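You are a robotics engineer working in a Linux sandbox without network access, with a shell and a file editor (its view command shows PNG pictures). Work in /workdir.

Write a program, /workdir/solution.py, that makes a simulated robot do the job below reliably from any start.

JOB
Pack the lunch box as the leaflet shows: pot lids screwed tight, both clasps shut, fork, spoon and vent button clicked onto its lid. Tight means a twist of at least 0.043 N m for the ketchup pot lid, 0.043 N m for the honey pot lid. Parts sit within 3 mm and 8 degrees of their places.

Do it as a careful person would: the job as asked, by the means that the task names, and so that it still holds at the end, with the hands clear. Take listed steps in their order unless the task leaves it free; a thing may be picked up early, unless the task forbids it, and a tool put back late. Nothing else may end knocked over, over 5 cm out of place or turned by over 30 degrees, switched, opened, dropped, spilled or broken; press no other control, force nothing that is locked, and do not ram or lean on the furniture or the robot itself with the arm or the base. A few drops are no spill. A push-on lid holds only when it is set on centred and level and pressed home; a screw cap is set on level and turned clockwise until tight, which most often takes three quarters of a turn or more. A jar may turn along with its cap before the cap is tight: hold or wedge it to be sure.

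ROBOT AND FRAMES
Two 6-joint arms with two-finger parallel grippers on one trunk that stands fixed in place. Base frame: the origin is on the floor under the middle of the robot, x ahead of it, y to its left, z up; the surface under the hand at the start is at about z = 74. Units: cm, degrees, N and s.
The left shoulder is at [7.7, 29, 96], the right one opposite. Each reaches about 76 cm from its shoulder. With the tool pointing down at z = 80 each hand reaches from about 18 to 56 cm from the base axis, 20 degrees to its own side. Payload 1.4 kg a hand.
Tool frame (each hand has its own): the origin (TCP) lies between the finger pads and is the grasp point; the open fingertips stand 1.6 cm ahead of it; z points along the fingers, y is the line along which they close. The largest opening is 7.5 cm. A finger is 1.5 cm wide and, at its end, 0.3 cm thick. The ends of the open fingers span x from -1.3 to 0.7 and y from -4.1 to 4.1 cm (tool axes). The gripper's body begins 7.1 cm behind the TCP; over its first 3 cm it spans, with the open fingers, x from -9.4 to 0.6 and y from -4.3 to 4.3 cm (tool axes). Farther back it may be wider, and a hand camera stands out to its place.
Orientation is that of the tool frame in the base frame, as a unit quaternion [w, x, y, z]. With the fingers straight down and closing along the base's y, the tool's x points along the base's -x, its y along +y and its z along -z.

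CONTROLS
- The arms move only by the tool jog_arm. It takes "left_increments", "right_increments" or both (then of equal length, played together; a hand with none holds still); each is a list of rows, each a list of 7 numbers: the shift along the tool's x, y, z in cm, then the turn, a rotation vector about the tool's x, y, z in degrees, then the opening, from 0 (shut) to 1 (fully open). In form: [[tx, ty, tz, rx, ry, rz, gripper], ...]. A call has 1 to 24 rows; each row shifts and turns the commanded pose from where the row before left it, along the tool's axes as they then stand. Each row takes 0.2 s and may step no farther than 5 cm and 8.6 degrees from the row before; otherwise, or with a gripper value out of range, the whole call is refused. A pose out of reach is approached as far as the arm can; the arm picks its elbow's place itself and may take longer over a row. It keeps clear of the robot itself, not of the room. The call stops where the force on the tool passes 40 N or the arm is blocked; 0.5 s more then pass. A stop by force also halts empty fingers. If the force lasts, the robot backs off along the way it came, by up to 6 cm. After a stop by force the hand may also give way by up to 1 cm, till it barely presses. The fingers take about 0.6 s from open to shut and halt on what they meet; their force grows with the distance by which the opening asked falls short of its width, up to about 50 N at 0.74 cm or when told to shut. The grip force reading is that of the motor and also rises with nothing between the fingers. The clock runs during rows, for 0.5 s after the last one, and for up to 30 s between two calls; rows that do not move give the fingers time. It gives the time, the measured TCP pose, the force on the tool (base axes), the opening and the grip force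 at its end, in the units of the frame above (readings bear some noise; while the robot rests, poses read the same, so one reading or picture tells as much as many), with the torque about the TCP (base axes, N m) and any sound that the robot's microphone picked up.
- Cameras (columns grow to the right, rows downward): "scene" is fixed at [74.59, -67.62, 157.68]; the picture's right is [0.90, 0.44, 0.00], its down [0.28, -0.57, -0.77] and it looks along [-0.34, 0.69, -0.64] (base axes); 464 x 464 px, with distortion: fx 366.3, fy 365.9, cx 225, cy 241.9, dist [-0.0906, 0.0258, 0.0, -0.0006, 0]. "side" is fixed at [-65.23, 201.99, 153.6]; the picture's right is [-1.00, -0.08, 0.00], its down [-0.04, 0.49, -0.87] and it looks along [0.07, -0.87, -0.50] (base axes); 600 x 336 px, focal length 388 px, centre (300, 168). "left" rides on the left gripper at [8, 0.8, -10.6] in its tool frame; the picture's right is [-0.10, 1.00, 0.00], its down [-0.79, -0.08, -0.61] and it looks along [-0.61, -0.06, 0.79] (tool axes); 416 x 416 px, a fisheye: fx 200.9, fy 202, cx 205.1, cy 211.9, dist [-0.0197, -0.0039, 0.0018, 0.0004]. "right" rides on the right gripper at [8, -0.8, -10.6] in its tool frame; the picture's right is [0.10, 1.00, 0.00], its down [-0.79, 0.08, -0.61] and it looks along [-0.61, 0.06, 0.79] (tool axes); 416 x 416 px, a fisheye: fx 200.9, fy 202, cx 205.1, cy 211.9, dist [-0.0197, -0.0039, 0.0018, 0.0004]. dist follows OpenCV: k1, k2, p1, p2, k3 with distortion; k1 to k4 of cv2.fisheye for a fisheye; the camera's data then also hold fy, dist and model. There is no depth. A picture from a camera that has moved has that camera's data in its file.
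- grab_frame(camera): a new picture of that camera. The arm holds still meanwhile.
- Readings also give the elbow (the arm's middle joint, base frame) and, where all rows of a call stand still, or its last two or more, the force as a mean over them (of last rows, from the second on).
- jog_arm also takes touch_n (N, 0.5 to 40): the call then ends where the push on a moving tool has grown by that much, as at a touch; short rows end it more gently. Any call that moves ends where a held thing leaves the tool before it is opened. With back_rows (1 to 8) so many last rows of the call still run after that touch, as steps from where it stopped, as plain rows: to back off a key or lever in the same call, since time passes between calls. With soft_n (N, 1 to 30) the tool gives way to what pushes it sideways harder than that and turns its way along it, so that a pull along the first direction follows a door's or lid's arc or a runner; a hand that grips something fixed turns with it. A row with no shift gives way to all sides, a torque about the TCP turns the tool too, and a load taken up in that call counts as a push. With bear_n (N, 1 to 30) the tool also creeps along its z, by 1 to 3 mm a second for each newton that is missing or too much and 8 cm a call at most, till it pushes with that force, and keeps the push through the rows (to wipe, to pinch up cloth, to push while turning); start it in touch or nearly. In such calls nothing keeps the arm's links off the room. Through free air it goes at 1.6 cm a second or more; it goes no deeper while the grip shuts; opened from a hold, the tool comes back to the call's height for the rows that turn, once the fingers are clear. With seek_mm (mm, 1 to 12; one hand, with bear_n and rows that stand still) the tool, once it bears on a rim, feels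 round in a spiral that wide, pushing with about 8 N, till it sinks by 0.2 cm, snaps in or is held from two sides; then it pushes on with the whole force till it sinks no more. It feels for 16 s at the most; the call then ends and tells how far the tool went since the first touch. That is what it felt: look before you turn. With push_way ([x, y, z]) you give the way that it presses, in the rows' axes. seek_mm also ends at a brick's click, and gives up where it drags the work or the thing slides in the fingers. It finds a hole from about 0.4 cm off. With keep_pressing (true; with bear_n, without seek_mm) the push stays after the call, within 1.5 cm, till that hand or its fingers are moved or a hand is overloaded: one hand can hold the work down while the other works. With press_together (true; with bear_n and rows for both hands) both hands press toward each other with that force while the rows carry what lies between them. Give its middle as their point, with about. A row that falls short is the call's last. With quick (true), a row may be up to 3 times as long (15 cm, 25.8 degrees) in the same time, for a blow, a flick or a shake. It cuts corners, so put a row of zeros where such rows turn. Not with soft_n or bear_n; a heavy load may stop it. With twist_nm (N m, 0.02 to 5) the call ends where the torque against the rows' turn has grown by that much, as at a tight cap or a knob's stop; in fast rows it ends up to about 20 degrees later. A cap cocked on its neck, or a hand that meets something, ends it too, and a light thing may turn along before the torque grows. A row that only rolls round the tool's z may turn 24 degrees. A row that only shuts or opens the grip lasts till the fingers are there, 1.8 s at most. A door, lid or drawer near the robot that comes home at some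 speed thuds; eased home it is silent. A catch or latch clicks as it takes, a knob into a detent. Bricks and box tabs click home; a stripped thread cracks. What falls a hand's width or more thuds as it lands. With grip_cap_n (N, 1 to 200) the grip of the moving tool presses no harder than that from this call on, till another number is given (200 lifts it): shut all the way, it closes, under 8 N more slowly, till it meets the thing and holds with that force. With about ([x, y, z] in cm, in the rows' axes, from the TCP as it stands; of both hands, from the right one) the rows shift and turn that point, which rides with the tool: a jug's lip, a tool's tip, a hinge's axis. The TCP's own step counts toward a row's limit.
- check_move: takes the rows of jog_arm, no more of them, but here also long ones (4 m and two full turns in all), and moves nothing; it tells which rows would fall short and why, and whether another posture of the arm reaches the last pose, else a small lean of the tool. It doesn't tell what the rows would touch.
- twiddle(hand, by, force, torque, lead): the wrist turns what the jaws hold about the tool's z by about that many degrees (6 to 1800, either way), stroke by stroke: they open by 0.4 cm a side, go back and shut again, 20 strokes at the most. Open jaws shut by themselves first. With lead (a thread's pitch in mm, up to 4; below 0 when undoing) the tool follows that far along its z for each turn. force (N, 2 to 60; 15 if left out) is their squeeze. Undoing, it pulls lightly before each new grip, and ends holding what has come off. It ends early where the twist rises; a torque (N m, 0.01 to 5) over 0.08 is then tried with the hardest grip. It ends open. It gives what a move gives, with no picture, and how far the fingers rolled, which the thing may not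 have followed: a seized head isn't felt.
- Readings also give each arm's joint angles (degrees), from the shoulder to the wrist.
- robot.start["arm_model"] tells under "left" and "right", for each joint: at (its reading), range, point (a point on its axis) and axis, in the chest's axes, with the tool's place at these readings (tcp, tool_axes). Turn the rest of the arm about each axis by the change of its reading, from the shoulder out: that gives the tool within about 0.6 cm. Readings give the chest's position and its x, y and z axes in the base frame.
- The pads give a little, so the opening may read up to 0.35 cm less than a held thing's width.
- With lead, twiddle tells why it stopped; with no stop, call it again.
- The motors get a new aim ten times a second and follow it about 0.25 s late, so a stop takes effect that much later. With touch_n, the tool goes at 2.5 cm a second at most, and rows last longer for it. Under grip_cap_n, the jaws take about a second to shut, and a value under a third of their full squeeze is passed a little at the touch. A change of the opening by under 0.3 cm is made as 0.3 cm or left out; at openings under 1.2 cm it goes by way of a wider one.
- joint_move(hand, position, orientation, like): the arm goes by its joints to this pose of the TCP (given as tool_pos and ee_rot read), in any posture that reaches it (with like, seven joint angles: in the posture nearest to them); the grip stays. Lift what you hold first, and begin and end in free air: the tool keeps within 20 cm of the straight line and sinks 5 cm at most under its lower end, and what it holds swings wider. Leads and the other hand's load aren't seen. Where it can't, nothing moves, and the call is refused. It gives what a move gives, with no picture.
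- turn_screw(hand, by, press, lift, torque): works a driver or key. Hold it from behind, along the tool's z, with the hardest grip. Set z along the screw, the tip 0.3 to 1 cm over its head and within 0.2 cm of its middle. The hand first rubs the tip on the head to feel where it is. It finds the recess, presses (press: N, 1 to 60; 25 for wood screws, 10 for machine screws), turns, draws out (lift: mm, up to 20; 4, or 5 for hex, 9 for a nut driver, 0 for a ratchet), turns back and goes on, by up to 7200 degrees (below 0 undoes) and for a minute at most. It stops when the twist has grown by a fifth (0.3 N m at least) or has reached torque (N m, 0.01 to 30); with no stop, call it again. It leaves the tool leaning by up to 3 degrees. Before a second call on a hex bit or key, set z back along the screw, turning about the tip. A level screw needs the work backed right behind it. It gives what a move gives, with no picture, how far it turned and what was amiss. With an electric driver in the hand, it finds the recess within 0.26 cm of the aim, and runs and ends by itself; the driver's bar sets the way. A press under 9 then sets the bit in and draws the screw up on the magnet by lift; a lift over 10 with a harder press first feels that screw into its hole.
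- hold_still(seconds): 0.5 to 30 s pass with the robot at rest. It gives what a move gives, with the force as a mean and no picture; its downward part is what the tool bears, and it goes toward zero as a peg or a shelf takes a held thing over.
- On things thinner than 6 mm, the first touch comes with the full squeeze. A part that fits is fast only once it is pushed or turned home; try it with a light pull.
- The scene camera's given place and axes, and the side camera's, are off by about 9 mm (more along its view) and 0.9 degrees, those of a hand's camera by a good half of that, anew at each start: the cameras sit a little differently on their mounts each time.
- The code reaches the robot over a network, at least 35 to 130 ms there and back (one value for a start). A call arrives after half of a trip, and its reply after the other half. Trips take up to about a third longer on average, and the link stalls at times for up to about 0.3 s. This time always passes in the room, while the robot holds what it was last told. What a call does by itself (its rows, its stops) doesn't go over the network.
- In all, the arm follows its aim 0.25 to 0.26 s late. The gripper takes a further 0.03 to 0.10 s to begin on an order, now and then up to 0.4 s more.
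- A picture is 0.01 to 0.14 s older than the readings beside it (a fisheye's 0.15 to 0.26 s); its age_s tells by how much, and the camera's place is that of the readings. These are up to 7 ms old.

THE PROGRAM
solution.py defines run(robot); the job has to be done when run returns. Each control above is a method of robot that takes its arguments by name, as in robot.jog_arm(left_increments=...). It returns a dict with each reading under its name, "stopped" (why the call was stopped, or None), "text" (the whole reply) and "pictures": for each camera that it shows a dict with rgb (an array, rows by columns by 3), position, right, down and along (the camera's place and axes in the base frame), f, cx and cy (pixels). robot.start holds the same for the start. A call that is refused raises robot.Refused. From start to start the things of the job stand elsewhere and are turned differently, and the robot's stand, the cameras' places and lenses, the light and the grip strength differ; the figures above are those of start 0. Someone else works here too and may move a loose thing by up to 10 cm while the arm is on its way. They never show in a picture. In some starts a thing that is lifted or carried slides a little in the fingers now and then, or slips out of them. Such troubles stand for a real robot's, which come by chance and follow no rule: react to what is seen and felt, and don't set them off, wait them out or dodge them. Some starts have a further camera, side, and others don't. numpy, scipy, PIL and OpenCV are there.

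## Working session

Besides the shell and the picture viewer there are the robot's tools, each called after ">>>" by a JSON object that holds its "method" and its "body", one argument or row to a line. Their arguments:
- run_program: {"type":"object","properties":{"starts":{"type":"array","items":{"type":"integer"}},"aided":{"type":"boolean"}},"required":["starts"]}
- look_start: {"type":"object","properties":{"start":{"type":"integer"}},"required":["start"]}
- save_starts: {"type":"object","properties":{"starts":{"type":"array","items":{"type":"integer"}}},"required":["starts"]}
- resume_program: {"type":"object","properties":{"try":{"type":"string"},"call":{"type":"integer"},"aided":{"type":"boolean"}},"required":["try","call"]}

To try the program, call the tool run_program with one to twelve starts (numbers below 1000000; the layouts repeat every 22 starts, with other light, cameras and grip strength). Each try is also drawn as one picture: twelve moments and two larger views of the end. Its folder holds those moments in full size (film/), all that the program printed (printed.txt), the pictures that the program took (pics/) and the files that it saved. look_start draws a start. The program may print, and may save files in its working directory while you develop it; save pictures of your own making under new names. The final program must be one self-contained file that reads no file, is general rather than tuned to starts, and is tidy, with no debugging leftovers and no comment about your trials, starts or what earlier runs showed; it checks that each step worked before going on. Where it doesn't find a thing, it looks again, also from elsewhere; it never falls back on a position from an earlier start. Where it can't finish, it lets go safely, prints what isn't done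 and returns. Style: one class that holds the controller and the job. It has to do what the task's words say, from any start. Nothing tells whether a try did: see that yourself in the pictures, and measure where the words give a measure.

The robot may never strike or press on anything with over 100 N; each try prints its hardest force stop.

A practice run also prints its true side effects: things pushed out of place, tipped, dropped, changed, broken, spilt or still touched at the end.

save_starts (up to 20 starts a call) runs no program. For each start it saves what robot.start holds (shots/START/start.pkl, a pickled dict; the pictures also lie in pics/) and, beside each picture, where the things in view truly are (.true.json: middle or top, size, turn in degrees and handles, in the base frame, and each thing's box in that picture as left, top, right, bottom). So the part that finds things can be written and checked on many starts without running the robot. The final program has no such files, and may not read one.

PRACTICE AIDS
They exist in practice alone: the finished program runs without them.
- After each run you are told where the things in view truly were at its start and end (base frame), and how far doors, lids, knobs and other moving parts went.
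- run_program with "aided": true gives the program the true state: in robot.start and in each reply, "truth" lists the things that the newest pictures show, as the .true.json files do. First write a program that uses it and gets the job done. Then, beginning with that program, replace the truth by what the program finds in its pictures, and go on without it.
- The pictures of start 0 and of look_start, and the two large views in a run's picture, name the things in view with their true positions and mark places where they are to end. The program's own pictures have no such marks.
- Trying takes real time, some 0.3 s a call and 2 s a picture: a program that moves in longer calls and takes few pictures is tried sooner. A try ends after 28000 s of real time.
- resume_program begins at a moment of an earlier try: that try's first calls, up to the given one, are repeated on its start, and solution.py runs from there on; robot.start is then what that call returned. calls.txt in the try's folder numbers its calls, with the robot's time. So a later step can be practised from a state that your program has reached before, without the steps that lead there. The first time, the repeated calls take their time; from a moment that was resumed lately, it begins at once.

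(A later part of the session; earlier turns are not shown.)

```bash
cd /workdir && cat src/a_geom.py src/b_vision.py
```

```text
"""Packs the lunch box as its leaflet shows.

Units are cm, degrees and N.  Poses are 4 x 4 matrices in the base frame.
"""
from functools import lru_cache
from types import SimpleNamespace as Record

import cv2
import numpy as np
from scipy.optimize import linear_sum_assignment, linprog
from scipy.spatial import ConvexHull
from scipy.spatial.transform import Rotation

# ---------------------------------------------------------------- poses

X, Y, Z = np.eye(3)


def rot(vector):
    """Rotation matrix of a rotation vector in degrees."""
    return cv2.Rodrigues(np.radians(np.asarray(vector, float)))[0]


def rotvec(matrix):
    return np.degrees(Rotation.from_matrix(matrix[:3, :3]).as_rotvec())


def pose(position=(0, 0, 0), turn=(0, 0, 0)):
    out = np.eye(4)
    out[:3, :3] = rot(turn) if np.ndim(turn) == 1 else turn
    out[:3, 3] = position
    return out


def inv(T):
    return pose(-T[:3, :3].T @ T[:3, 3], T[:3, :3].T)


def carry(T, points):
    return np.asarray(points, float) @ T[:3, :3].T + T[:3, 3]


def nudged(T, step):
    """T shifted by step[:3] and turned about its own origin by step[3:], in base axes."""
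    step = np.asarray(step, float)
    return pose(T[:3, 3] + step[:3], rot(step[3:]) @ T[:3, :3])


def moved(T, shift):
    return pose(T[:3, 3] + shift, T[:3, :3])


def gap(A, B):
    """The step that nudges B into A."""
    return np.r_[A[:3, 3] - B[:3, 3], rotvec(A[:3, :3] @ B[:3, :3].T)]


def between(A, B, part):
    return nudged(A, gap(B, A) * part)


def heading(T):
    return np.degrees(np.arctan2(T[1, 0], T[0, 0]))


def lean(T):
    return np.degrees(np.arccos(np.clip(T[2, 2], -1, 1)))


def wrapped(angle, period=360):
    return (angle + period / 2) % period - period / 2


def norm(v):
    return np.linalg.norm(v, axis=-1)


def unit(v):
    return v / np.maximum(norm(v), 1e-9)[..., None]


# ---------------------------------------------------------------- the arms

SIDE = {"left": 1, "right": -1}
DOWN = np.diag([-1.0, 1.0, -1.0])
WRIST_TO_TCP = np.array([4.4, 0, 16.63])
UPPER_ARM, FOREARM, WRIST_LINK = 26.4, np.array([24.5, 0, 6.0]), 7.4
JOINT_LOW = np.array([-148, -88, 22, -88, 2, -118])
JOINT_HIGH = np.array([173, 118, 175, 88, 178, 118])


def tool_axes(yaw=0.0, pitch=0.0):
    """Fingers down, then swung away from the camera by pitch and turned by yaw."""
    return rot(yaw * Z) @ rot(-pitch * Y) @ DOWN


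def chain(hand, q):
    """Place and axis of each joint, and the tool's pose."""
    s = SIDE[hand]
    links = (((6, 30 * s, 96), -s * Z, q[0]), ((2, 0, 0), Y, q[1]),
             (UPPER_ARM * Z, Y, q[2] - 90), (FOREARM, Y, q[3] - 90),
             (-WRIST_LINK * Z, s * X, q[4] - 90), ((0, 0, 0), s * Z, q[5]))
    T, places, axes = np.eye(4), [], []
    for offset, axis, angle in links:
        T = T @ pose(offset, axis * angle)
        places.append(T[:3, 3])
        axes.append(T[:3, :3] @ axis)
    return np.array(places), np.array(axes), T @ pose(DOWN @ WRIST_TO_TCP, DOWN)


def forward(hand, q):
    return chain(hand, q)[2]


def inverse(hand, T):
    """Joint angles of one or many tool poses, elbow up; not a number beyond the arm's length."""
    s = SIDE[hand]
    x, y, z = np.moveaxis(T[..., :3, 3] - T[..., :3, :3] @ WRIST_TO_TCP - (6, 30 * s, 96), -1, 0)
    swing = np.arctan2(y, x)
    first, second, third = np.moveaxis(T[..., :3, :3] @ DOWN, (-2, -1), (0, 1))
    outward, across = np.cos(swing) * first + np.sin(swing) * second, np.cos(swing) * second - np.sin(swing) * first
    pitch, side = np.arctan2(outward[2], third[2]), -np.arcsin(np.clip(across[2], -1, 1))
    roll = np.arctan2(across[0], across[1])
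    out, up = np.hypot(x, y) - 2 + WRIST_LINK * np.sin(pitch), z + WRIST_LINK * np.cos(pitch)
    fore = norm(FOREARM)
    cosine = (out ** 2 + up ** 2 - UPPER_ARM ** 2 - fore ** 2) / (2 * UPPER_ARM * fore)
    bend = np.arccos(np.where(np.abs(cosine) <= 1, cosine, np.nan))
    shoulder = np.arctan2(out, up) - np.arctan2(fore * np.sin(bend), UPPER_ARM + fore * cosine)
    elbow = bend + np.arctan2(FOREARM[2], FOREARM[0])
    return np.degrees(np.stack([-s * swing, shoulder, elbow, pitch - shoulder - elbow + np.pi,
                                np.pi / 2 + s * side, s * roll], -1))


def allowed(q, margin=0.0):
    return ((q > JOINT_LOW + margin) & (q < JOINT_HIGH - margin)).all(-1)


# What sets the true tool apart from the read one, as rows of six: the joints' zero errors, their
# sag per N m, their slack, a nudge of the shoulder and a nudge of the tool.
ERRORS_MEAN = np.array([[0] * 6, [0, 0.07, 0, 0.4, 0.7, 0], [-0.14, -0.03, 0, -0.02, -0.07, -0.04],
                        [0, 0, 0, 0, -0.55, 0], [0, 0, -0.08, 0.15, -0.5, 0]])
ERRORS_SPREAD = np.array([[0.8, 1.4, 1.4, 1.8, 1.8, 1.8], [0.01, 0.04, 0.08, 0.25, 0.4, 0.1], [0.04] * 6,
                          [0.15, 0.15, 0.15, 0.25, 0.3, 0.05], [0.05, 0.05, 0.08, 0.2, 0.2, 0.1]])
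LINK_MASSES = np.array([0, 1.4, 1.0, 0.47, 0.4, 0.7])
JOINT_PLAY = np.array([0.25, 0.7, 0.45, 0.38, 0.42, 0.42])  # how far friction holds a joint behind its aim
STIFFNESS = np.array([1.4, 1.4, 1.4, 0.175, 0.175, 0.175])  # N m per degree
READING_NOISE = np.array([0.012, 0.012, 0.012, 0.04, 0.04, 0.04])


def jacobian(hand, q):
    """How the tool is nudged by one degree of each joint."""
    places, axes, T = chain(hand, q)
    return np.c_[np.cross(np.radians(axes), T[:3, 3] - places), axes].T


def gravity_torques(hand, q):
    places, axes, T = chain(hand, q)
    middles = np.r_[(places[:4] + places[1:5]) / 2, [places[4], carry(T, (-4.4, 0, -10))]]
    beyond = np.triu(np.ones((6, 6))) * LINK_MASSES
    moments = beyond @ middles - beyond.sum(1)[:, None] * places
    return 0.0981 * np.sum(np.cross(moments, -Z) * axes, 1)


def shoulder_nudge(hand, step):
    shoulder = pose((6, 30 * SIDE[hand], 96))
    return nudged(shoulder, step) @ inv(shoulder)


def true_tool(hand, q, way, errors):
    """Where the tool really is at joint readings q, which were last driven the given way."""
    zero, sag, slack, shoulder, tool = errors
    links = q + zero + sag * gravity_torques(hand, q + zero) + slack * way
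    return shoulder_nudge(hand, shoulder) @ forward(hand, links) @ pose(tool[:3], tool[3:])


def rough_joints(hand, T, errors):
    """The joint readings that really bring the tool to one or many poses, leaving sag and slack aside."""
    zero, _, _, shoulder, tool = errors
    return inverse(hand, inv(shoulder_nudge(hand, shoulder)) @ T @ inv(pose(tool[:3], tool[3:]))) - zero


def true_joints(hand, T, errors):
    """The joint readings that really bring the tool to T, leaving the slack aside; None if it is too far."""
    q = rough_joints(hand, T, errors)
    return None if np.isnan(q).any() else q - errors[1] * gravity_torques(hand, q + errors[0])


def shifted_origin(lever):
    """Turns a nudge of a frame into the same motion of a frame that lies `lever` farther on."""
    out = np.eye(6)
    out[:3, 3:] = np.radians(np.cross(np.eye(3), lever).T)
    return out


def error_slopes(hand, q, way):
    """How the tool is nudged by each of the arm's errors."""
    J, T = jacobian(hand, q), forward(hand, q)
    return np.c_[J, J * gravity_torques(hand, q), J * way,
                 shifted_origin(T[:3, 3] - (6, 30 * SIDE[hand], 96)), np.kron(np.eye(2), T[:3, :3])]
# ---------------------------------------------------------------- solids


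def solid(points, colour=None, alike=None):
    """A convex solid: its planes, and its edges with the faces at their sides.

    Solids that are `alike` in colour do not show against each other.
    """
    points = np.asarray(points, float)
    hull = ConvexHull(points)
    faces = np.repeat(np.arange(len(hull.simplices)), 3)
    others = hull.neighbors.ravel()
    ends = np.stack([np.roll(hull.simplices, k, 1).ravel() for k in (1, 2)], 1)
    bent = np.sum(hull.equations[faces, :3] * hull.equations[others, :3], 1) < 1 - 1e-7
    keep = bent & (faces < others)
    middle = (points.min(0) + points.max(0)) / 2
    return Record(points=points[hull.vertices], ends=points[ends[keep]], colour=colour, alike=alike or colour,
                  sides=hull.equations[np.stack([faces[keep], others[keep]], 1)],
                  planes=np.unique(hull.equations.round(4), axis=0),
                  middle=middle, radius=norm(points - middle).max())


def slab(size, at=(0, 0, 0), corner=0.0, edge=0.0):
    """Points of a block about `at`, with rounded upright corners and rounded rims."""
    half, out = np.array(size) / 2, []
    corner = max(corner, edge)
    for a in np.radians([0, 45, 90] if edge else [0]):
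        inset, z = edge * (1 - np.cos(a)), half[2] - edge * (1 - np.sin(a))
        for b in np.radians(np.linspace(0, 90, 5 if corner > 0.3 else 3) if corner else [0]):
            p = half[:2] - corner + (corner - inset) * np.array([np.cos(b), np.sin(b)])
            out += [(i * p[0], j * p[1], k * z) for i in (-1, 1) for j in (-1, 1) for k in (-1, 1)]
    return np.array(out) + at


def lathe(profile, at=(0, 0, 0), stretch=1.0, count=32):
    """Points of a round body from (radius, height) pairs; stretch makes it oval along x."""
    a = np.arange(count) * 2 * np.pi / count
    grow = 2 / (1 + np.cos(np.pi / count))
    return np.concatenate([np.c_[r * grow * stretch * np.cos(a), r * grow * np.sin(a), z + 0 * a]
                           for r, z in profile]) + at


def entry(body, T, origin, directions):
    """How far along each ray the solid at pose T begins; infinite where it is missed."""
    start = T[:3, :3].T @ (origin - T[:3, 3])
    rays = directions @ T[:3, :3]
    out = np.full(len(rays), np.inf)
    to_middle = body.middle - start
    along = rays @ to_middle
    near = (to_middle @ to_middle - along ** 2 < body.radius ** 2) & (along > -body.radius)
    if near.any():
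        slope = rays[near] @ body.planes[:, :3].T
        t = -(body.planes[:, :3] @ start + body.planes[:, 3]) / np.where(slope == 0, 1e-12, slope)
        first = np.where(slope < 0, t, -np.inf).max(1)
        last = np.where(slope >= 0, t, np.inf).min(1)
        out[near] = np.where((first < last) & (last > 0), first, np.inf)
    return out


# ---------------------------------------------------------------- pictures

# Hue, its leeway, and the saturations between which a pixel begins to count.
COLOURS = {"teal": (183, 17, 0.16, 0.36), "green": (122, 32, 0.12, 0.28),
           "blue": (217, 14, 0.18, 0.36), "purple": (268, 24, 0.16, 0.32),
           "pink": (341, 15, 0.2, 0.38), "red": (4, 12, 0.28, 0.5),
           "orange": (21, 9, 0.38, 0.55), "amber": (41, 14, 0.42, 0.62),
           "yellow": (47, 17, 0.26, 0.44), "cream": (50, 13, 0.18, 0.32)}


def make_view(picture, T, gains=(1, 1, 1)):
    """A fisheye picture, taken from camera pose T, with what the fitting needs of it."""
    rgb = picture["rgb"].astype(np.float32) * np.float32(gains)
    rows, columns = np.indices(rgb.shape[:2])
    centre = np.array([picture["cx"], picture["cy"]], float)
    return Record(T=T, f=np.array([picture["f"], picture["fy"]], float), centre=centre,
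                  dist=np.array(picture["dist"], float), picture=picture, tints={}, blockers=[],
                  hsv=cv2.cvtColor(cv2.GaussianBlur(rgb, (0, 0), 0.7) / 255, cv2.COLOR_RGB2HSV),
                  mix=cv2.cvtColor(rgb, cv2.COLOR_RGB2YCrCb) * np.float32([0.3, 1, 1]),
                  valid=np.hypot(columns - centre[0], rows - centre[1]) < 1.07 * picture["f"])


def channels(view):
    return cv2.split(cv2.cvtColor(view.hsv, cv2.COLOR_HSV2RGB) * 255)


def stretch(view, angle):
    k, a2 = view.dist, angle ** 2
    return 1 + a2 * (k[0] + a2 * (k[1] + a2 * (k[2] + a2 * k[3])))


def project(view, points):
    local = (points - view.T[:3, 3]) @ view.T[:3, :3]
    off = np.maximum(norm(local[..., :2]), 1e-9)
    angle = np.arctan2(off, local[..., 2])
    return local[..., :2] * (angle * stretch(view, angle) / off)[..., None] * view.f + view.centre


def sight(view, pixels):
    """Unit directions, in base axes, that the pixels look along."""
    flat = (np.asarray(pixels, float) - view.centre) / view.f
    angle = bent = np.maximum(norm(flat), 1e-9)
    for _ in range(4):
        angle = bent / stretch(view, angle)
    local = np.concatenate([flat * (np.sin(angle) / bent)[..., None], np.cos(angle)[..., None]], -1)
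    return local @ view.T[:3, :3].T


def at_height(view, pixels, z):
    way = sight(view, pixels)
    return view.T[:3, 3] + way * ((z - view.T[2, 3]) / np.minimum(way[..., 2], -1e-3))[..., None]


def sample(image, pixels):
    grid = np.ascontiguousarray(pixels, np.float32).reshape(len(pixels), -1, 2)
    out = cv2.remap(image, grid, None, cv2.INTER_LINEAR, borderMode=cv2.BORDER_REPLICATE)
    return out.reshape(pixels.shape[:-1] + image.shape[2:])


def in_picture(view, pixels):
    size = np.array(view.valid.shape[::-1])
    index = np.clip(np.rint(pixels), 0, size - 1).astype(int)
    return view.valid[index[..., 1], index[..., 0]] & ((pixels > 2) & (pixels < size - 3)).all(-1)


def ramp(x, low, high):
    return np.clip((x - low) / (high - low), 0, 1)


def tint(view, colour):
    """How well each pixel has this colour, from 0 to 1."""
    if colour not in view.tints:
        hue, saturation, value = cv2.split(view.hsv)
        if colour == "dark":
            match = (1 - ramp(value, 0.2, 0.5)) * (1 - ramp(saturation * value, 0.08, 0.2))
        elif colour == "white":
            around = cv2.medianBlur(np.uint8(np.clip(value[::4, ::4], 0, 1) * 255), 25) / np.float32(255)
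            around = cv2.resize(around, value.shape[::-1])
            match = ramp(value / (around + 0.02), 1.0, 1.3) * (1 - ramp(saturation, 0.22, 0.36))
        else:
            middle, leeway, low, high = COLOURS[colour]
            match = (1 - ramp(np.abs(wrapped(hue - middle)), 0.8 * leeway, 1.5 * leeway)) \
                * ramp(saturation, low, high) * ramp(saturation * value, 0.03, 0.07)
            if colour in ("yellow", "cream"):  # pale tops burn out
                match = np.minimum(match + ramp(value, 0.88, 0.96) * ramp(tint(view, "white"), 0.15, 0.5), 1)
        view.tints[colour] = np.uint8(match * 255)
    return view.tints[colour] / np.float32(255)


# ---------------------------------------------------------------- maps of the table

MAP_CORNER, MAP_CELL, MAP_SHAPE = np.array([14.0, -66.0]), 0.25, (272, 512)


def cell_places(cells):
    return MAP_CORNER + MAP_CELL * np.asarray(cells, float)


def unhidden(view):
    """1 where a pixel shows the room, 0 where it shows a known thing in the way."""
    pixels = np.indices(np.array(view.valid.shape) // 4)[::-1].reshape(2, -1).T * 4 + 1.5
    rays = sight(view, pixels)
    hit = np.min([entry(body, T, view.T[:3, 3], rays) for body, T in view.blockers], 0) < np.inf
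    hit = cv2.dilate(np.uint8(hit.reshape(len(view.valid) // 4, -1)), np.ones((3, 3)))
    return np.float32(view.valid & (cv2.resize(hit, view.valid.shape[::-1]) == 0))


def mapper(views, z):
    """Gives a function that averages one image of each view over the level plane at z."""
    plane = np.dstack([cell_places(np.indices(MAP_SHAPE).transpose(1, 2, 0)), np.full(MAP_SHAPE, z)])
    layers = []
    for view in views:
        pixels, ray = np.float32(project(view, plane)), plane - view.T[:3, 3]
        layers.append((pixels, np.float32(sample(unhidden(view), pixels) * in_picture(view, pixels)
                                          * (ray[..., 2] / norm(ray) ** 2 * 30) ** 2)))
    total = sum(weight for _, weight in layers) + 0.01
    return lambda image: sum(sample(image(view), pixels) * weight for view, (pixels, weight) in zip(views, layers)) / total


def largest_patch(mask):
    """Middle, heading, length and breadth of the rectangle around a map's largest patch."""
    count, labels, stats, _ = cv2.connectedComponentsWithStats(np.uint8(mask))
    if count < 2:
        return None
    cells = np.argwhere(labels == 1 + np.argmax(stats[1:, cv2.CC_STAT_AREA]))
    middle, size, angle = cv2.minAreaRect(np.float32(cell_places(cells)))
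    return np.array(middle), angle + 90 * (size[1] > size[0]), max(size), min(size)


# ---------------------------------------------------------------- fitting outlines


def outline(view, bodies, T, spacing=2.5, margin=2.0):
    """Points on the bodies' outline that nothing hides, with their pixels and outward normals.

    A body without a colour gives no outline and only hides the others.
    """
    eye = view.T[:3, 3]
    local_eye = T[:3, :3].T @ (eye - T[:3, 3])
    points, outward, owner = [], [], []
    for index, body in enumerate(bodies):
        facing = body.sides[..., :3] @ local_eye + body.sides[..., 3] > 0
        shown = facing[:, 0] != facing[:, 1]
        if not body.colour or not shown.any():
            continue
        ends = body.ends[shown]
        a, b = unit(ends[:, 0] - local_eye), unit(ends[:, 1] - local_eye)
        normal = unit(np.cross(a, b))
        normal *= np.sign(np.sum(normal * body.sides[shown, :, :3].sum(1), 1))[:, None]
        length = np.r_[0, np.cumsum(norm(a - b))] * view.f[0]
        steps = np.arange(spacing / 2, length[-1], spacing)
        edge = np.searchsorted(length, steps) - 1
        part = (steps - length[edge]) / (length[edge + 1] - length[edge])
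        points.append(ends[edge, 0] + part[:, None] * (ends[edge, 1] - ends[edge, 0]))
        outward.append(normal[edge])
        owner.append(np.full(len(edge), index))
    if not points:
        return None
    points, owner = carry(T, np.concatenate(points)), np.concatenate(owner)
    outward = np.concatenate(outward) @ T[:3, :3].T
    pixels, distance = project(view, points), norm(points - eye)
    along = project(view, points + 0.01 * np.cross(outward, unit(points - eye))) - pixels
    normals = unit(along[:, ::-1] * (1, -1))
    normals *= np.sign(np.sum(normals * (project(view, points + 0.01 * outward) - pixels), 1))[:, None]
    keep = in_picture(view, pixels + 3 * normals) & in_picture(view, pixels - 3 * normals)
    if keep.sum() < 3:
        return None
    points, pixels, normals, distance, owner = (v[keep] for v in (points, pixels, normals, distance, owner))
    outer, inner = sight(view, pixels + margin * normals), sight(view, pixels - margin * normals)
    colours = np.array([body.colour or "" for body in bodies])[owner]
    alike = np.array([body.alike or "" for body in bodies])[owner]
    keep = np.ones(len(points), bool)
    for index, body in enumerate(bodies if len(bodies) > 1 else ()):
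        reach = entry(body, T, eye, outer)
        hides = (reach < distance - 0.6) | ((alike == body.alike) & (reach < np.inf))
        keep &= ~(hides & (owner != index))
    for body, place in view.blockers:
        reach = entry(body, place, eye, np.r_[outer, inner]).reshape(2, -1)
        keep &= (reach.min(0) > distance - 0.1) & ((alike != body.alike) | (reach[0] == np.inf))
    if keep.sum() < 3:
        return None
    return Record(points=points[keep], pixels=pixels[keep], normals=normals[keep], colours=colours[keep])


def find_edges(view, line, reach):
    """Where, along each normal, the picture shows the outline, and how clearly."""
    fine = reach <= 3
    step = 0.5 if fine else 1.0
    offsets = np.arange(-reach - 3, reach + 3.01, step)
    grid = line.pixels[:, None] + offsets[:, None] * line.normals[:, None]
    match = np.zeros(grid.shape[:2], np.float32)
    for colour in set(line.colours):
        match[line.colours == colour] = sample(tint(view, colour), grid[line.colours == colour])
    pad = int(3 / step)
    total = np.cumsum(np.pad(match, ((0, 0), (1, 0))), 1)
    index = np.arange(pad, len(offsets) - pad)
    drop = (total[:, index] - total[:, index - pad] - total[:, index + pad + 1] + total[:, index + 1]) / pad
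    mix = sample(view.mix, grid)
    change = mix[:, index - 1] + mix[:, index - 2] - mix[:, index + 1] - mix[:, index + 2]
    score = norm(change)
    for colour, sign in (("dark", -2), ("white", 2)):
        score[line.colours == colour] = sign * change[line.colours == colour, :, 0]
    score = np.maximum(score if fine else drop, 0) * in_picture(view, grid[:, index])
    best = np.argmax(score * (1 - 0.4 * (offsets[index] / reach) ** 2), 1).clip(1, len(index) - 2)
    rows = np.arange(len(best))
    for _ in range(2):
        best = (best + np.argmax([score[rows, best + k] for k in (-1, 0, 1)], 0) - 1).clip(1, len(index) - 2)
    before, peak, after = (score[rows, best + k] for k in (-1, 0, 1))
    shift = np.clip(0.5 * (before - after) / np.minimum(before - 2 * peak + after, -1e-6), -1, 1)
    weight = ramp(peak, 4, 16) * ramp(drop[rows, best], -0.05, 0.3) if fine else ramp(peak, 0.1, 0.6)
    return offsets[index][best] + shift * step, weight * (peak >= np.maximum(before, after))


def slopes(view, line, T):
    """How far the outline moves outward, in pixels, with each way of nudging pose T."""
    by_shift = np.stack([np.sum((project(view, line.points + 0.01 * axis) - line.pixels) * line.normals, 1)
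                         for axis in (X, Y, Z)], 1) / 0.01
    return np.c_[by_shift, np.radians(np.cross(line.points - T[:3, 3], by_shift))]


def fit(sights, T, spread, reaches=(10, 6, 3, 2, 2), prior=None):
    """Moves bodies from pose T until their outline lies on the pictures' edges.

    sights are pairs of a view and the bodies; spread is how far the pose may be from the prior
    (six numbers, or a covariance).  The result tells the pose and how much of the outline was met.
    """
    prior = T if prior is None else prior
    belief = np.linalg.inv(spread) if np.ndim(spread) == 2 else np.diag(1 / np.square(spread))
    out = Record(T=T, cov=np.linalg.inv(belief), weight=np.zeros((6, 6)), support=0.0, count=0, miss=np.inf)
    for reach in reaches:
        lines = [(view, outline(view, bodies, out.T, 2.5 if reach <= 3 else 4.0)) for view, bodies in sights]
        terms = [(slopes(view, line, out.T), *find_edges(view, line, reach)) for view, line in lines if line]
        if not terms:
            return out
        slope, error, weight = map(np.concatenate, zip(*terms))
        step, off = np.zeros(6), gap(out.T, prior)
        noise = 0.7 if reach <= 3 else 0.4 * reach
        for width in (1.0 * reach, 0.5 * reach, 0.3 * reach, 0.25 * reach):
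            trust = weight / (1 + ((error - slope @ step) / max(width, 0.8)) ** 2) ** 2 / noise ** 2
            normal = slope.T @ (slope * trust[:, None])
            step = np.linalg.solve(normal + belief, slope.T @ (trust * error) - belief @ off)
        left = np.abs(error - slope @ step)
        met = weight * (left < 1.2)
        out = Record(T=nudged(out.T, step), cov=np.linalg.inv(normal + belief), weight=normal, support=met.mean(),
                     count=met.sum(), miss=np.sqrt(met @ left ** 2 / max(met.sum(), 1e-6)))
    return out


def rating(found):
    return found.support * (1.2 - 0.6 * min(found.miss, 1))
```

```bash
cd /workdir && cat src/c_parts.py src/d_control.py
```

```text
# ---------------------------------------------------------------- the gripper

CAMERA_AT = np.array([8.0, 0.8, -10.6])
MOUNT_SPREAD = np.array([0.4, 0.4, 0.5, 0.3, 0.3, 0.3])
POSE_NOISE = np.array([0.04, 0.04, 0.04, 0.12, 0.12, 0.12])
WIDEST, TIP = 7.5, 1.6
FINGER_TIP = [(0.65, 0, TIP), (0.65, 0.27, TIP), (-0.38, 0, TIP), (-0.38, 0.15, TIP)]
FINGER_KINK = [(0.65, 0, -1.04), (0.65, 0.72, -1.04), (-1.2, 0, 0.93), (-1.2, 0.15, 0.93)]
FINGER_ROOT = [(0.65, 0.28, -5), (0.65, 2.34, -5), (-6.35, 0.28, -5), (-6.35, 0.5, -5)]
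FINGER_BASE = [(x, y, z) for x in (0.9, -8) for y in (0.2, 3.1) for z in (-4.7, -7)]
PALM = solid(slab((10.4, 9.4, 10), (-4.2, 0, -11.3)), alike="dark")


def nominal_mount(hand):
    """The hand camera's pose in the tool frame, as built."""
    s = SIDE[hand]
    return pose(CAMERA_AT * (1, s, 1), rot((90 + 5.6 * s) * Z) @ rot(-37.75 * X))


@lru_cache(maxsize=200)
def gripper(width):
    parts = ((FINGER_TIP + FINGER_KINK, "dark"), (FINGER_KINK + FINGER_ROOT, "dark"), (FINGER_BASE, None))
    return [solid((np.array(points) + (0, width / 2 + 0.01, 0)) * (1, s, 1), colour, "dark")
            for s in (1, -1) for points, colour in parts] + [PALM]


@lru_cache(maxsize=200)
def gripper_points(width):
    """Points on the fingers' backs, the hand's body and its camera."""
    tip, kink, root = (np.array(points) for points in (FINGER_TIP, FINGER_KINK, FINGER_ROOT))
    edges = np.concatenate([np.linspace(tip, kink, 5), np.linspace(kink, root, 12)[1:]])
    finger = np.concatenate([*np.linspace(edges[:, 1], edges[:, 3], 5), edges[:, 2], edges[:, 0],
                             np.array(FINGER_BASE) * (0.9, 0.8, 1)]) + (0, width / 2, 0)
    body = [(x, y, -7.1) for x in np.linspace(-9.4, 0.6, 5) for y in np.linspace(-4.5, 4.5, 5)]
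    camera = [(x, y, z) for x, z in ((6, -10), (8, -9.3), (10.5, -11.5)) for y in (-2.5, 0, 2.5)]
    return np.concatenate([finger, finger * (1, -1, 1), body, camera])


def pinching(point, axes):
    """The tool pose whose fingertips close on a point, the lowest of them level with it."""
    low = (np.array(FINGER_TIP + FINGER_KINK) @ axes.T)[:, 2].min()
    middle = axes @ (-0.1, 0, 1.1)
    return pose(np.subtract(point, (*middle[:2], low)), axes)


# ---------------------------------------------------------------- the lunch box and its parts
# Each part's origin lies under its middle and its x runs lengthwise; the box's x points to the rings.

TABLE, MAT, MAT_SIZE = 74.0, 74.8, np.array([73.6, 34.1])
FLOOR = 0.4
HINGE, CLASP_OPEN, CLASP_SHUT = np.array([12.15, 0, 3.94]), -6.0, 90.0
LID_TOP = 1.1


def block(colour, size, corner=0.0, edge=0.0, at=(0, 0, 0), alike=None):
    return solid(slab(size, np.add(at, size[2] / 2 * Z), corner, edge), colour, alike)


def disc(colour, radius, height, edge, at=(0, 0, 0), alike=None, stretch=1.0):
    rim = [(radius - edge * (1 - np.cos(a)), edge * (1 - np.sin(a))) for a in np.radians([0, 45, 90])]
    return solid(lathe(rim + [(r, height - z) for r, z in rim], at, stretch), colour, alike)


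def pot(colour, alike=None):
    return [disc(colour, 2.02, 2.75, 0.1, alike=alike), disc(colour, 1.85, 0.9, 0.1, 2.47 * Z, alike)]


def cup(colour):
    return [solid(lathe([(2.19, 0), (2.82, 2.56), (2.8, 2.6)]), colour)]


def fork_head(start, end, half, thickness, at):
    neck = [(x, s * y, z) for x, y in ((start, 0.48), (3.2, half), (3.4, half))
            for s in (1, -1) for z in (0, thickness)]
    return [solid(np.add(neck, at), "orange")] + [
        block("orange", (end - 3.2, 0.42, thickness), at=np.add(at, (end / 2 + 1.6, k * (half - 0.21), 0)))
        for k in (-1, 0, 1)]


def clasp_frame(end, angle):
    """The frame of the clasp at one end of the box (1 or -1), raised by this angle."""
    return pose(turn=(90 - 90 * end) * Z) @ pose(HINGE, -angle * Y)


@lru_cache(maxsize=200)
def clasp(end, angle):
    return [solid(carry(clasp_frame(end, angle), slab(size, at)), "orange")
            for size, at in (((2.97, 5.92, 0.32), (1.4, 0, 0)), ((0.32, 5.92, 1.16), (2.73, 0, 0.42)))]


def prism(size, corner=0.0, at=(0, 0), wall=None):
    """An upright obstacle; with a wall's thickness it is hollow."""
    return Record(size=np.array(size), corner=corner, at=np.array([*at, 0]), wall=wall)


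def kind(size, period, bodies, width, tips, squeeze, alongs=(0,), prisms=None):
    """A kind of part.  It looks the same after a turn by `period` (0 if round).  It is held over `width`
    at one of the places `alongs`, with the fingertips `tips` above its foot and a force of `squeeze`."""
    corner = size[0] / 2 if period == 0 else min(size[1] / 2, 0.6)
    return Record(size=np.array(size), corner=corner, period=period, bodies=bodies, colour=bodies[0].colour,
                  width=width, tips=tips, squeeze=squeeze, alongs=alongs, prisms=prisms or [prism(size, corner)])


BOX_SHELL = solid(np.r_[slab((23.5, 14.97, 1), 5.1 * Z, 0.87, 0.08), slab((23.19, 14.66, 2), Z, 0.87, 0.33)], "teal")
BOX_LUGS = [block(None, (0.9, 8.2, 1.0), at=(12.1 * end, 0, 3.45)) for end in (1, -1)]
BOX_WALLS = [block(None, size, at=np.multiply(at, side)) for side in (1, -1)
             for size, at in (((23.3, 0.3, 5.6), (0, 7.33, 0)), ((0.3, 14.8, 5.6), (11.6, 0, 0)))]
LID_BODIES = [
    block("green", (23.7, 15.2, 0.06), 1.0, at=(LID_TOP - 0.06) * Z),
    block("teal", (7.95, 1.31, 2.1), 0.3, 0.3, 0.75 * Z),
    disc("teal", 0.385, 0.72, 0.03, (-8.03, 0, LID_TOP)),
    disc("purple", 1.365, 0.02, 0.005, (3.62, -4.425, LID_TOP), stretch=1.525),
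    *fork_head(1.4, 5.85, 1.1, 0.02, (0, 4.425, LID_TOP)),
    *[block("teal", (0.76, 0.3, 0.58), 0.06, 0.06, (x, y + side, LID_TOP))
      for x in (-4.71, 0.71) for y in (-4.425, 4.425) for side in (-0.873, 0.873)]]
TOMATO = solid(lathe([(1.47 * np.sin(a), 1.39 * (1 - np.cos(a))) for a in np.radians(np.arange(7.5, 180, 15))]), "red")

BOX_PRISMS = [prism((23.2, 14.67, 5.6), 0.72, wall=0.3), prism((23, 14.5, FLOOR)),
              *[prism((3.4, 8.2, 4.8), at=(13.45 * end, 0)) for end in (1, -1)],
              *[prism((1.15, 0.6, 4.7), at=(x, y)) for x in (-3.9, 3.9) for y in (-6.9, 6.9)]]
LID_PRISMS = [prism((23.7, 15.2, LID_TOP), 1.0), prism((7.95, 1.31, 2.85)), prism((0.8, 0.8, 1.8), 0.4, (-8.03, 0)),
              *[prism((0.76, 2.05, 1.7), at=(x, y)) for x in (-4.71, 0.71) for y in (-4.425, 4.425)]]
CUP_PRISMS = [prism((5.4, 5.4, 2.6), 2.7, wall=0.25)]
CUP_TAPER = 13.5

KINDS = {
    "box": kind((29.5, 15.0, 5.6), 360, [BOX_SHELL], 0.7, 3.2, 30, (0, -7.8, 7.8), BOX_PRISMS),
    "rack": kind((10.4, 6.6, 1.7), 180, [block(None, (10.2, 6.2, 1.6))], 0, 0, 0),
    "divider": kind((14.2, 0.4, 4.5), 180, [block("green", (14.2, 0.4, 4.5))], 0.4, 2.4, 30, (0, -2, 2)),
    "ice pack": kind((12.5, 4.2, 1.4), 180, [block("blue", (12.5, 4.15, 1.42), 0.5, 0.45)], 4.2, 0.6, 20,
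                     (0, -1.5, 1.5, -3.5, 3.5)),
    "bread": kind((9.7, 3.5, 1.65), 180, [block("yellow", (9.6, 3.48, 1.65), 0.7, 0.3)], 3.5, 0.3, 3.5),
    "purple cup": kind((5.6, 5.6, 2.6), 0, cup("purple"), 0.4, 1.1, 4, prisms=CUP_PRISMS),
    "pink cup": kind((5.6, 5.6, 2.6), 0, cup("pink"), 0.4, 1.1, 4, prisms=CUP_PRISMS),
    "cheese": kind((3.4, 3.4, 2.0), 0, [disc("cream", 1.68, 2.0, 0.42, alike="yellow")], 3.4, 0.9, 3.5),
    "tomato": kind((3.0, 3.0, 2.8), 0, [TOMATO], 3.0, 0.9, 3.5),
    "honey pot": kind((4.1, 4.1, 3.4), 0, pot("amber", "yellow"), 4.05, 1.6, 15),
    "ketchup pot": kind((4.1, 4.1, 3.4), 0, pot("red"), 4.05, 1.6, 15),
    "honey pot lid": kind((4.3, 4.3, 1.2), 0, [disc("yellow", 2.14, 1.2, 0.08)], 4.3, 0.3, 15),
    "ketchup pot lid": kind((4.3, 4.3, 1.2), 0, [disc("red", 2.14, 1.2, 0.08)], 4.3, 0.3, 15),
    "box lid": kind((23.7, 15.2, 2.85), 360, LID_BODIES, 1.3, 1.45, 45, (0, -2, 2), LID_PRISMS),
    "vent button": kind((2.2, 2.2, 1.3), 0, [disc("white", 1.08, 1.3, 0.15)], 2.15, 0.3, 30),
    "spoon": kind((11.4, 2.6, 1.1), 360, [block("purple", (7.35, 1.2, 1.12), 0.25, 0.25, -2.02 * X),
                                          disc("purple", 1.31, 0.28, 0.03, (3.64, 0, 0.03), stretch=1.56)],
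                  1.2, 0.25, 35, (-2.05,)),
    "fork": kind((11.4, 2.1, 1.1), 360, [block("orange", (7.35, 1.22, 1.12), 0.25, 0.25, -2.02 * X),
                                         *fork_head(1.45, 5.65, 1.04, 0.25, 0.03 * Z)], 1.2, 0.25, 35, (-2.05,))}


def step(name, at, turn=0, drop=0.0, care=1.0):
    """A step of the leaflet: the part's place in the box, and how far over it the fingers have to let go."""
    return Record(name=name, place=pose(at, turn * Z), drop=drop, care=care)


LID_FOOT = 5.0
STEPS = [step("divider", (-3.9, 0, FLOOR), 90, care=2), step("divider", (3.9, 0, FLOOR), 90, care=2),
         step("ice pack", (-7.8, 0, FLOOR), 90, drop=0.5),
         step("bread", (-7.8, 0, FLOOR + 1.42), 90), step("bread", (-7.8, 0, FLOOR + 3.07), 90),
         step("purple cup", (0, -3.6, FLOOR)), step("pink cup", (0, 3.6, FLOOR)),
         step("cheese", (0, -3.6, FLOOR + 0.2), drop=0.3), step("tomato", (0, 3.6, FLOOR + 0.2), drop=0.1),
         step("honey pot", (7.8, -3.6, FLOOR), care=1.5), step("ketchup pot", (7.8, 3.6, FLOOR), care=1.5),
         step("honey pot lid", (7.8, -3.6, FLOOR + 2.8), care=2), step("ketchup pot lid", (7.8, 3.6, FLOOR + 2.8), care=2),
         step("box lid", (0, 0, LID_FOOT), care=2),
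         step("vent button", (-8.03, 0, LID_FOOT + LID_TOP), care=2),
         step("spoon", (0.05, -4.425, LID_FOOT + LID_TOP), care=2),
         step("fork", (0.05, 4.425, LID_FOOT + LID_TOP), care=2)]
TURN_STEP = 15
PARKING, HANDING_OVER = 2.5, 3.5  # what one more move of a part costs in planning


@lru_cache(maxsize=None)
def holds(name):
    """The ways to hold a kind: grips (tool poses in the part's frame) with their awkwardness, the turns
    that leave the part looking the same, and the tool pose for each grip under each turn."""
    part = KINDS[name]
    frames = [(pose((along, 0, 0), flip * Z), abs(along - part.alongs[0]) / 2)
              for along in part.alongs for flip in ((0, 180) if part.period == 360 else (0,))]
    if name.endswith("cup"):
        frames = [(pose((0, side * 2.12, 0), -side * CUP_TAPER * X), 0) for side in (1, -1)]
    if name == "box":
        frames = [(moved(T, side * 7.33 * Y), cost) for T, cost in frames for side in (1, -1)]
    grips, costs = zip(*[(T @ pinching(part.tips * Z, tool_axes(0, pitch)), cost + (pitch / 20) ** 2)
                         for T, cost in frames for pitch in range(0, 36, 7)])
    turns = np.array([pose(turn=angle * Z) for angle in range(0, 360, part.period or TURN_STEP)])
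    return Record(grips=grips, costs=np.array(costs), turns=turns, tools=turns @ np.array(grips)[:, None])


def footprint(name):
    """Points that, each widened by the kind's corner, cover its footprint."""
    half = KINDS[name].size[:2] / 2 - KINDS[name].corner
    return np.array([(x, y, 0) for x in np.linspace(-half[0], half[0], int(half[0] + 1.9))
                     for y in np.linspace(-half[1], half[1], int(half[1] + 1.9))])


def carry_all(poses, points):
    return points @ np.swapaxes(poses[..., :3, :3], -1, -2) + poses[..., None, :3, 3]


def rounded_distance(points, size, corner):
    """How far points lie outside a rounded rectangle about the origin; below zero inside it."""
    beyond = np.abs(points[..., :2]) - np.asarray(size)[:2] / 2 + corner
    return norm(np.maximum(beyond, 0)) + np.minimum(beyond.max(-1), 0) - corner


def beside(name, points):
    """How far points in a part's own frame lie beside its footprint."""
    if name == "mat":
        return rounded_distance(points, MAT_SIZE, 1.0)
    return rounded_distance(points, KINDS[name].size, KINDS[name].corner)


@lru_cache(maxsize=None)
def sole(name):
    """Points of the face that a kind stands on."""
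    grid = np.mgrid[-12:12.1:0.25, -8:8.1:0.25, :1].reshape(3, -1).T
    inside = -beside(name, grid) - {"purple cup": 0.6, "pink cup": 0.6, "tomato": 0.9}.get(name, 0.1)
    return grid[(inside >= 0) & (inside < 0.3) | (inside >= 0) & (grid % 1 == 0).all(1)]


def candidates(name, votes, angles, count):
    """The places and headings at which a map best shows a footprint with nothing around it."""
    half = int(norm((MAT_SIZE if name == "mat" else KINDS[name].size)[:2]) / 2 / MAP_CELL) + 7
    grid = (np.indices((2 * half + 1,) * 2).transpose(1, 2, 0) - half) * MAP_CELL
    best, turned, out = np.zeros(MAP_SHAPE, np.float32), np.zeros(MAP_SHAPE), []
    for angle in angles:
        away = beside(name, grid @ rot(angle * Z)[:2, :2])
        inside, band = (away < 0) & (away > -2), (away > 0.2) & (away < 1.4)
        score = cv2.filter2D(votes, -1, np.float32(inside / inside.sum() - band / band.sum()))
        turned[score > best], best = angle, np.maximum(best, score)
    while len(out) < count and best.max() > 0.12:
        cell = np.unravel_index(np.argmax(best), MAP_SHAPE)
        out.append(pose((*cell_places(cell), MAT), turned[cell] * Z))
        cv2.circle(best, tuple(map(int, cell[::-1])), 10, 0, -1)
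    return out


def overlaps(part, name, T):
    """Whether a thing of this kind at T would lie where the part does."""
    return min(beside(part.name, (inv(part.T) @ T)[:3, 3]), beside(name, (inv(T) @ part.T)[:3, 3])) < 0.5


def spacing(name, poses, things):
    """How far a kind's footprint stays from all the things, at one or many poses."""
    points = carry_all(poses, footprint(name))
    return np.min([beside(other, carry(inv(T), points)).min(-1) for other, T in things], 0) - KINDS[name].corner
class LunchPacker:
    """Drives both arms by what their cameras show, and packs the box step by step."""

    def __init__(self, robot):
        self.robot = robot
        self.arms = [Record(hand=hand, slots=slice(30 * i, 30 * i + 30), mount=nominal_mount(hand), q=None,
                            way=np.zeros(6), play=JOINT_PLAY.copy(), moves=0, opening=WIDEST, held=None,
                            gains=np.ones(3), home=True)
                     for i, hand in enumerate(SIDE)]
        self.state = np.r_[ERRORS_MEAN.ravel(), ERRORS_MEAN.ravel()]
        self.doubt = np.diag(np.r_[ERRORS_SPREAD.ravel(), ERRORS_SPREAD.ravel(), np.ones(6)] ** 2)
        self.box, self.parts, self.mat = Record(name="box", T=None, packed=None), [], None
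        self.clicks = 0
        self.read(robot.start)
        for arm in self.arms:
            arm.aim = arm.q.copy()

    # ------------------------------------------------------------ moving

    def read(self, reply):
        self.reply = reply
        self.clicks += reply["text"].lower().count("click")
        for arm in self.arms:
            w, *xyz = reply[arm.hand + "_ee_rot"]
            T = pose(reply[arm.hand + "_tool_pos"], Rotation.from_quat([*xyz, w]).as_matrix())
            q = np.delete(reply[arm.hand + "_joint angles"], 2)
            J = jacobian(arm.hand, q) / READING_NOISE[:, None]
            q += np.linalg.solve(J.T @ J + np.eye(6) / 0.035 ** 2, J.T @ (gap(T, forward(arm.hand, q)) / READING_NOISE))
            if arm.q is not None:
                arm.way = np.clip(arm.way + (q - arm.q) / 0.2, -1, 1)
            arm.q, arm.width = q, reply[arm.hand + "_width"]
            arm.force = np.array(reply.get(arm.hand + "_mean force", reply[arm.hand + "_wrist_force"]))

    def errors(self, arm):
        return self.state[arm.slots].reshape(5, 6)

    def tool(self, arm):
        """The true pose of the tool, as far as it is known."""
        return true_tool(arm.hand, arm.q, arm.way, self.errors(arm))

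    def joints(self, arm, T, margin=0.0):
        """The joint readings for a true tool pose; None where it is out of reach."""
        q = true_joints(arm.hand, T, self.errors(arm))
        return q if q is not None and allowed(q, margin) else None

    @staticmethod
    def rows(arm, aims):
        """The rows that take the arm's command through these joint angles."""
        rows = []
        for aim in np.clip(aims, JOINT_LOW - 3, JOINT_HIGH + 1):
            step = gap(forward(arm.hand, aim), forward(arm.hand, arm.aim))
            count = int(max(norm(step[:3]) / 4.6, norm(step[3:]) / 8.0)) + 1
            poses = [forward(arm.hand, q) for q in np.linspace(arm.aim, aim, count + 1)]
            for before, after in zip(poses, poses[1:]):
                change = inv(before) @ after
                rows.append([*map(float, change[:3, 3]), *map(float, rotvec(change))])
            arm.aim = aim
        return rows

    def send(self, *moves, rest=2, **options):
        """Plays (arm, joint aims) pairs together; tells why the robot stopped early, if it did."""
        plans = [(arm, self.rows(arm, aims)) for arm, aims in moves]
        count = max(len(rows) for _, rows in plans) + rest
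        for first in range(0, count, 24):
            self.read(self.robot.jog_arm(**options, **{
                arm.hand + "_increments": [row + [float(np.clip(arm.opening / WIDEST, 0, 1))]
                                           for row in (rows + [[0.0] * 6] * count)[first:min(first + 24, count)]]
                for arm, rows in plans}))
            if self.reply["stopped"]:
                for arm, _ in plans:
                    arm.aim, arm.moves = arm.q.copy(), 0
                return self.reply["stopped"]
        return None

    def led(self, arm, path):
        """Joint aims that run ahead of the path by what the joints' friction holds back."""
        aims, last, lead = [], arm.q, np.clip(arm.aim - arm.q, -arm.play, arm.play)
        slack, way = self.errors(arm)[2], arm.way
        for q in path:
            change = q - slack * way - last
            moves = np.abs(change) > 0.08
            way = np.where(moves, np.sign(change), way)
            lead = np.where(moves, way * arm.play, lead)
            last = np.where(moves, q - slack * way, last)
            aims.append(last + lead)
        arm.expected = last
        return aims

    def line(self, arm, start, end, pace):
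        """Joint angles along a straight line of the tool, easing off at both ends."""
        first, last = (true_joints(arm.hand, T, self.errors(arm)) for T in (start, end))
        if last is None:
            raise RuntimeError("a place is out of reach")
        first = arm.q if first is None else first
        speeds = np.full(6, min(3 * pace, 7))
        speeds[2] = min(speeds[2], 0.13 * (min(first[2], last[2]) - 12))  # a straight elbow is hard to steer
        count = int(max(norm(end[:3, 3] - start[:3, 3]) / pace, np.abs((last - first) / speeds).max())) + 1
        count += count // 3
        path = []
        for k in range(1, count + 1):
            part = k / count - 0.25 * np.sin(2 * np.pi * k / count) / np.pi
            blend = first + (last - first) * part
            T = true_tool(arm.hand, blend, 0, self.errors(arm))
            T[:3, 3] = start[:3, 3] + (end[:3, 3] - start[:3, 3]) * part
            q = self.joints(arm, T)
            path.append(blend if q is None else q)
        return path

    def route(self, arm, poses, pace):
        path, start = [], self.tool(arm)
        for end in poses:
            path += self.line(arm, start, end, pace)
            start = end
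        return arm, self.led(arm, path)

    def go(self, arm, *poses, pace=3.0, **options):
        """Moves the tool through true poses, `pace` cm to a row."""
        return self.send(self.route(arm, poses, pace), **options)

    def glide(self, arm, *poses, pace=4.5):
        """Moves through free air, and learns from where the arm comes to rest how it trails its command."""
        start = arm.q.copy()
        if self.go(arm, *poses, pace=pace, rest=2 if self.joints(arm, poses[-1])[2] > 50 else 4):
            if self.go(arm, *poses[-2:], pace=1.5):
                raise LookupError("something is in the hand's way")
        miss = np.clip(arm.q - arm.expected, -1.5, 1.5)
        arm.moves += 1
        arm.aim = arm.aim + miss / min(arm.moves, 6)
        if arm.moves > 3:
            far = np.abs(arm.q - start) > 3
            arm.play = np.clip(arm.play - 0.1 * miss * arm.way * far, 0.5 * JOINT_PLAY, 1.8 * JOINT_PLAY)

    def nudge(self, arm, change):
        """Turns joints by small angles, taking up the friction of those that turn back."""
        way = np.sign(change)
        ahead = np.maximum((arm.aim - arm.q) * way, 0.8 * arm.play)
        self.send((arm, [np.where(change == 0, arm.aim, arm.q + change + way * ahead)]), rest=1)

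    def shortfall(self, arm, goal, point):
        """How the shoulder and the wrist have to turn to bring a point of the tool where the goal has it."""
        tool = self.tool(arm)
        J = shifted_origin(tool[:3, :3] @ point) @ jacobian(arm.hand, arm.q)
        miss = gap(goal @ pose(point), tool @ pose(point))
        change = np.zeros(6)
        change[[1, 3, 4, 5]] = np.linalg.solve(J[np.ix_([0, 1, 2, 5], [1, 3, 4, 5])], miss[[0, 1, 2, 5]])
        return change, J

    def poise(self, arm, goal, point, tolerance, height=0.45, by=()):
        """Stands the tool just over its goal, so that the shoulder alone can bring it down there.

        A single joint keeps to its arc whatever the friction does, and the wrist trims most finely.
        """
        q = self.joints(arm, goal)
        if q is None:
            raise LookupError("a place is out of reach")
        q[1] += height / jacobian(arm.hand, q)[2, 1]
        self.go(arm, *by, true_tool(arm.hand, q, 0, self.errors(arm)), pace=1.3, rest=1)
        self.trim(arm, goal, point, tolerance)

    def trim(self, arm, goal, point, tolerance):
        for _ in range(5):
            change, J = self.shortfall(arm, goal, point)
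            change[:3] = 0
            change[np.abs(change) * (norm(J[:3].T) + 0.12 * np.abs(J[5])) < tolerance] = 0
            if not change.any():
                break
            self.nudge(arm, change)

    def sink(self, arm, goal, point, tries=2):
        """Brings the tool down by the shoulder; tells how far over the goal it stays."""
        for _ in range(tries):
            change, J = self.shortfall(arm, goal, point)
            if -0.2 < -change[1] * J[2, 1] < 0.07:
                break
            self.nudge(arm, change * (0, 1, 0, 0, 0, 0))
        return (carry(self.tool(arm), point) - carry(goal, point))[2]

    def bearing(self, arm, q, force, point):
        """The joint aims with which the arm, standing at q, pushes with a force at a point of the tool."""
        J = shifted_origin(forward(arm.hand, q)[:3, :3] @ point) @ jacobian(arm.hand, q)
        extra = np.degrees(J[:3].T @ force) / 100 / STIFFNESS
        return q + extra + np.clip(extra, -arm.play, arm.play)

    def grip(self, arm, opening, squeeze=200, rest=2):
        arm.opening = opening
        return self.send((arm, [arm.aim]), rest=rest, grip_cap_n=squeeze)
```

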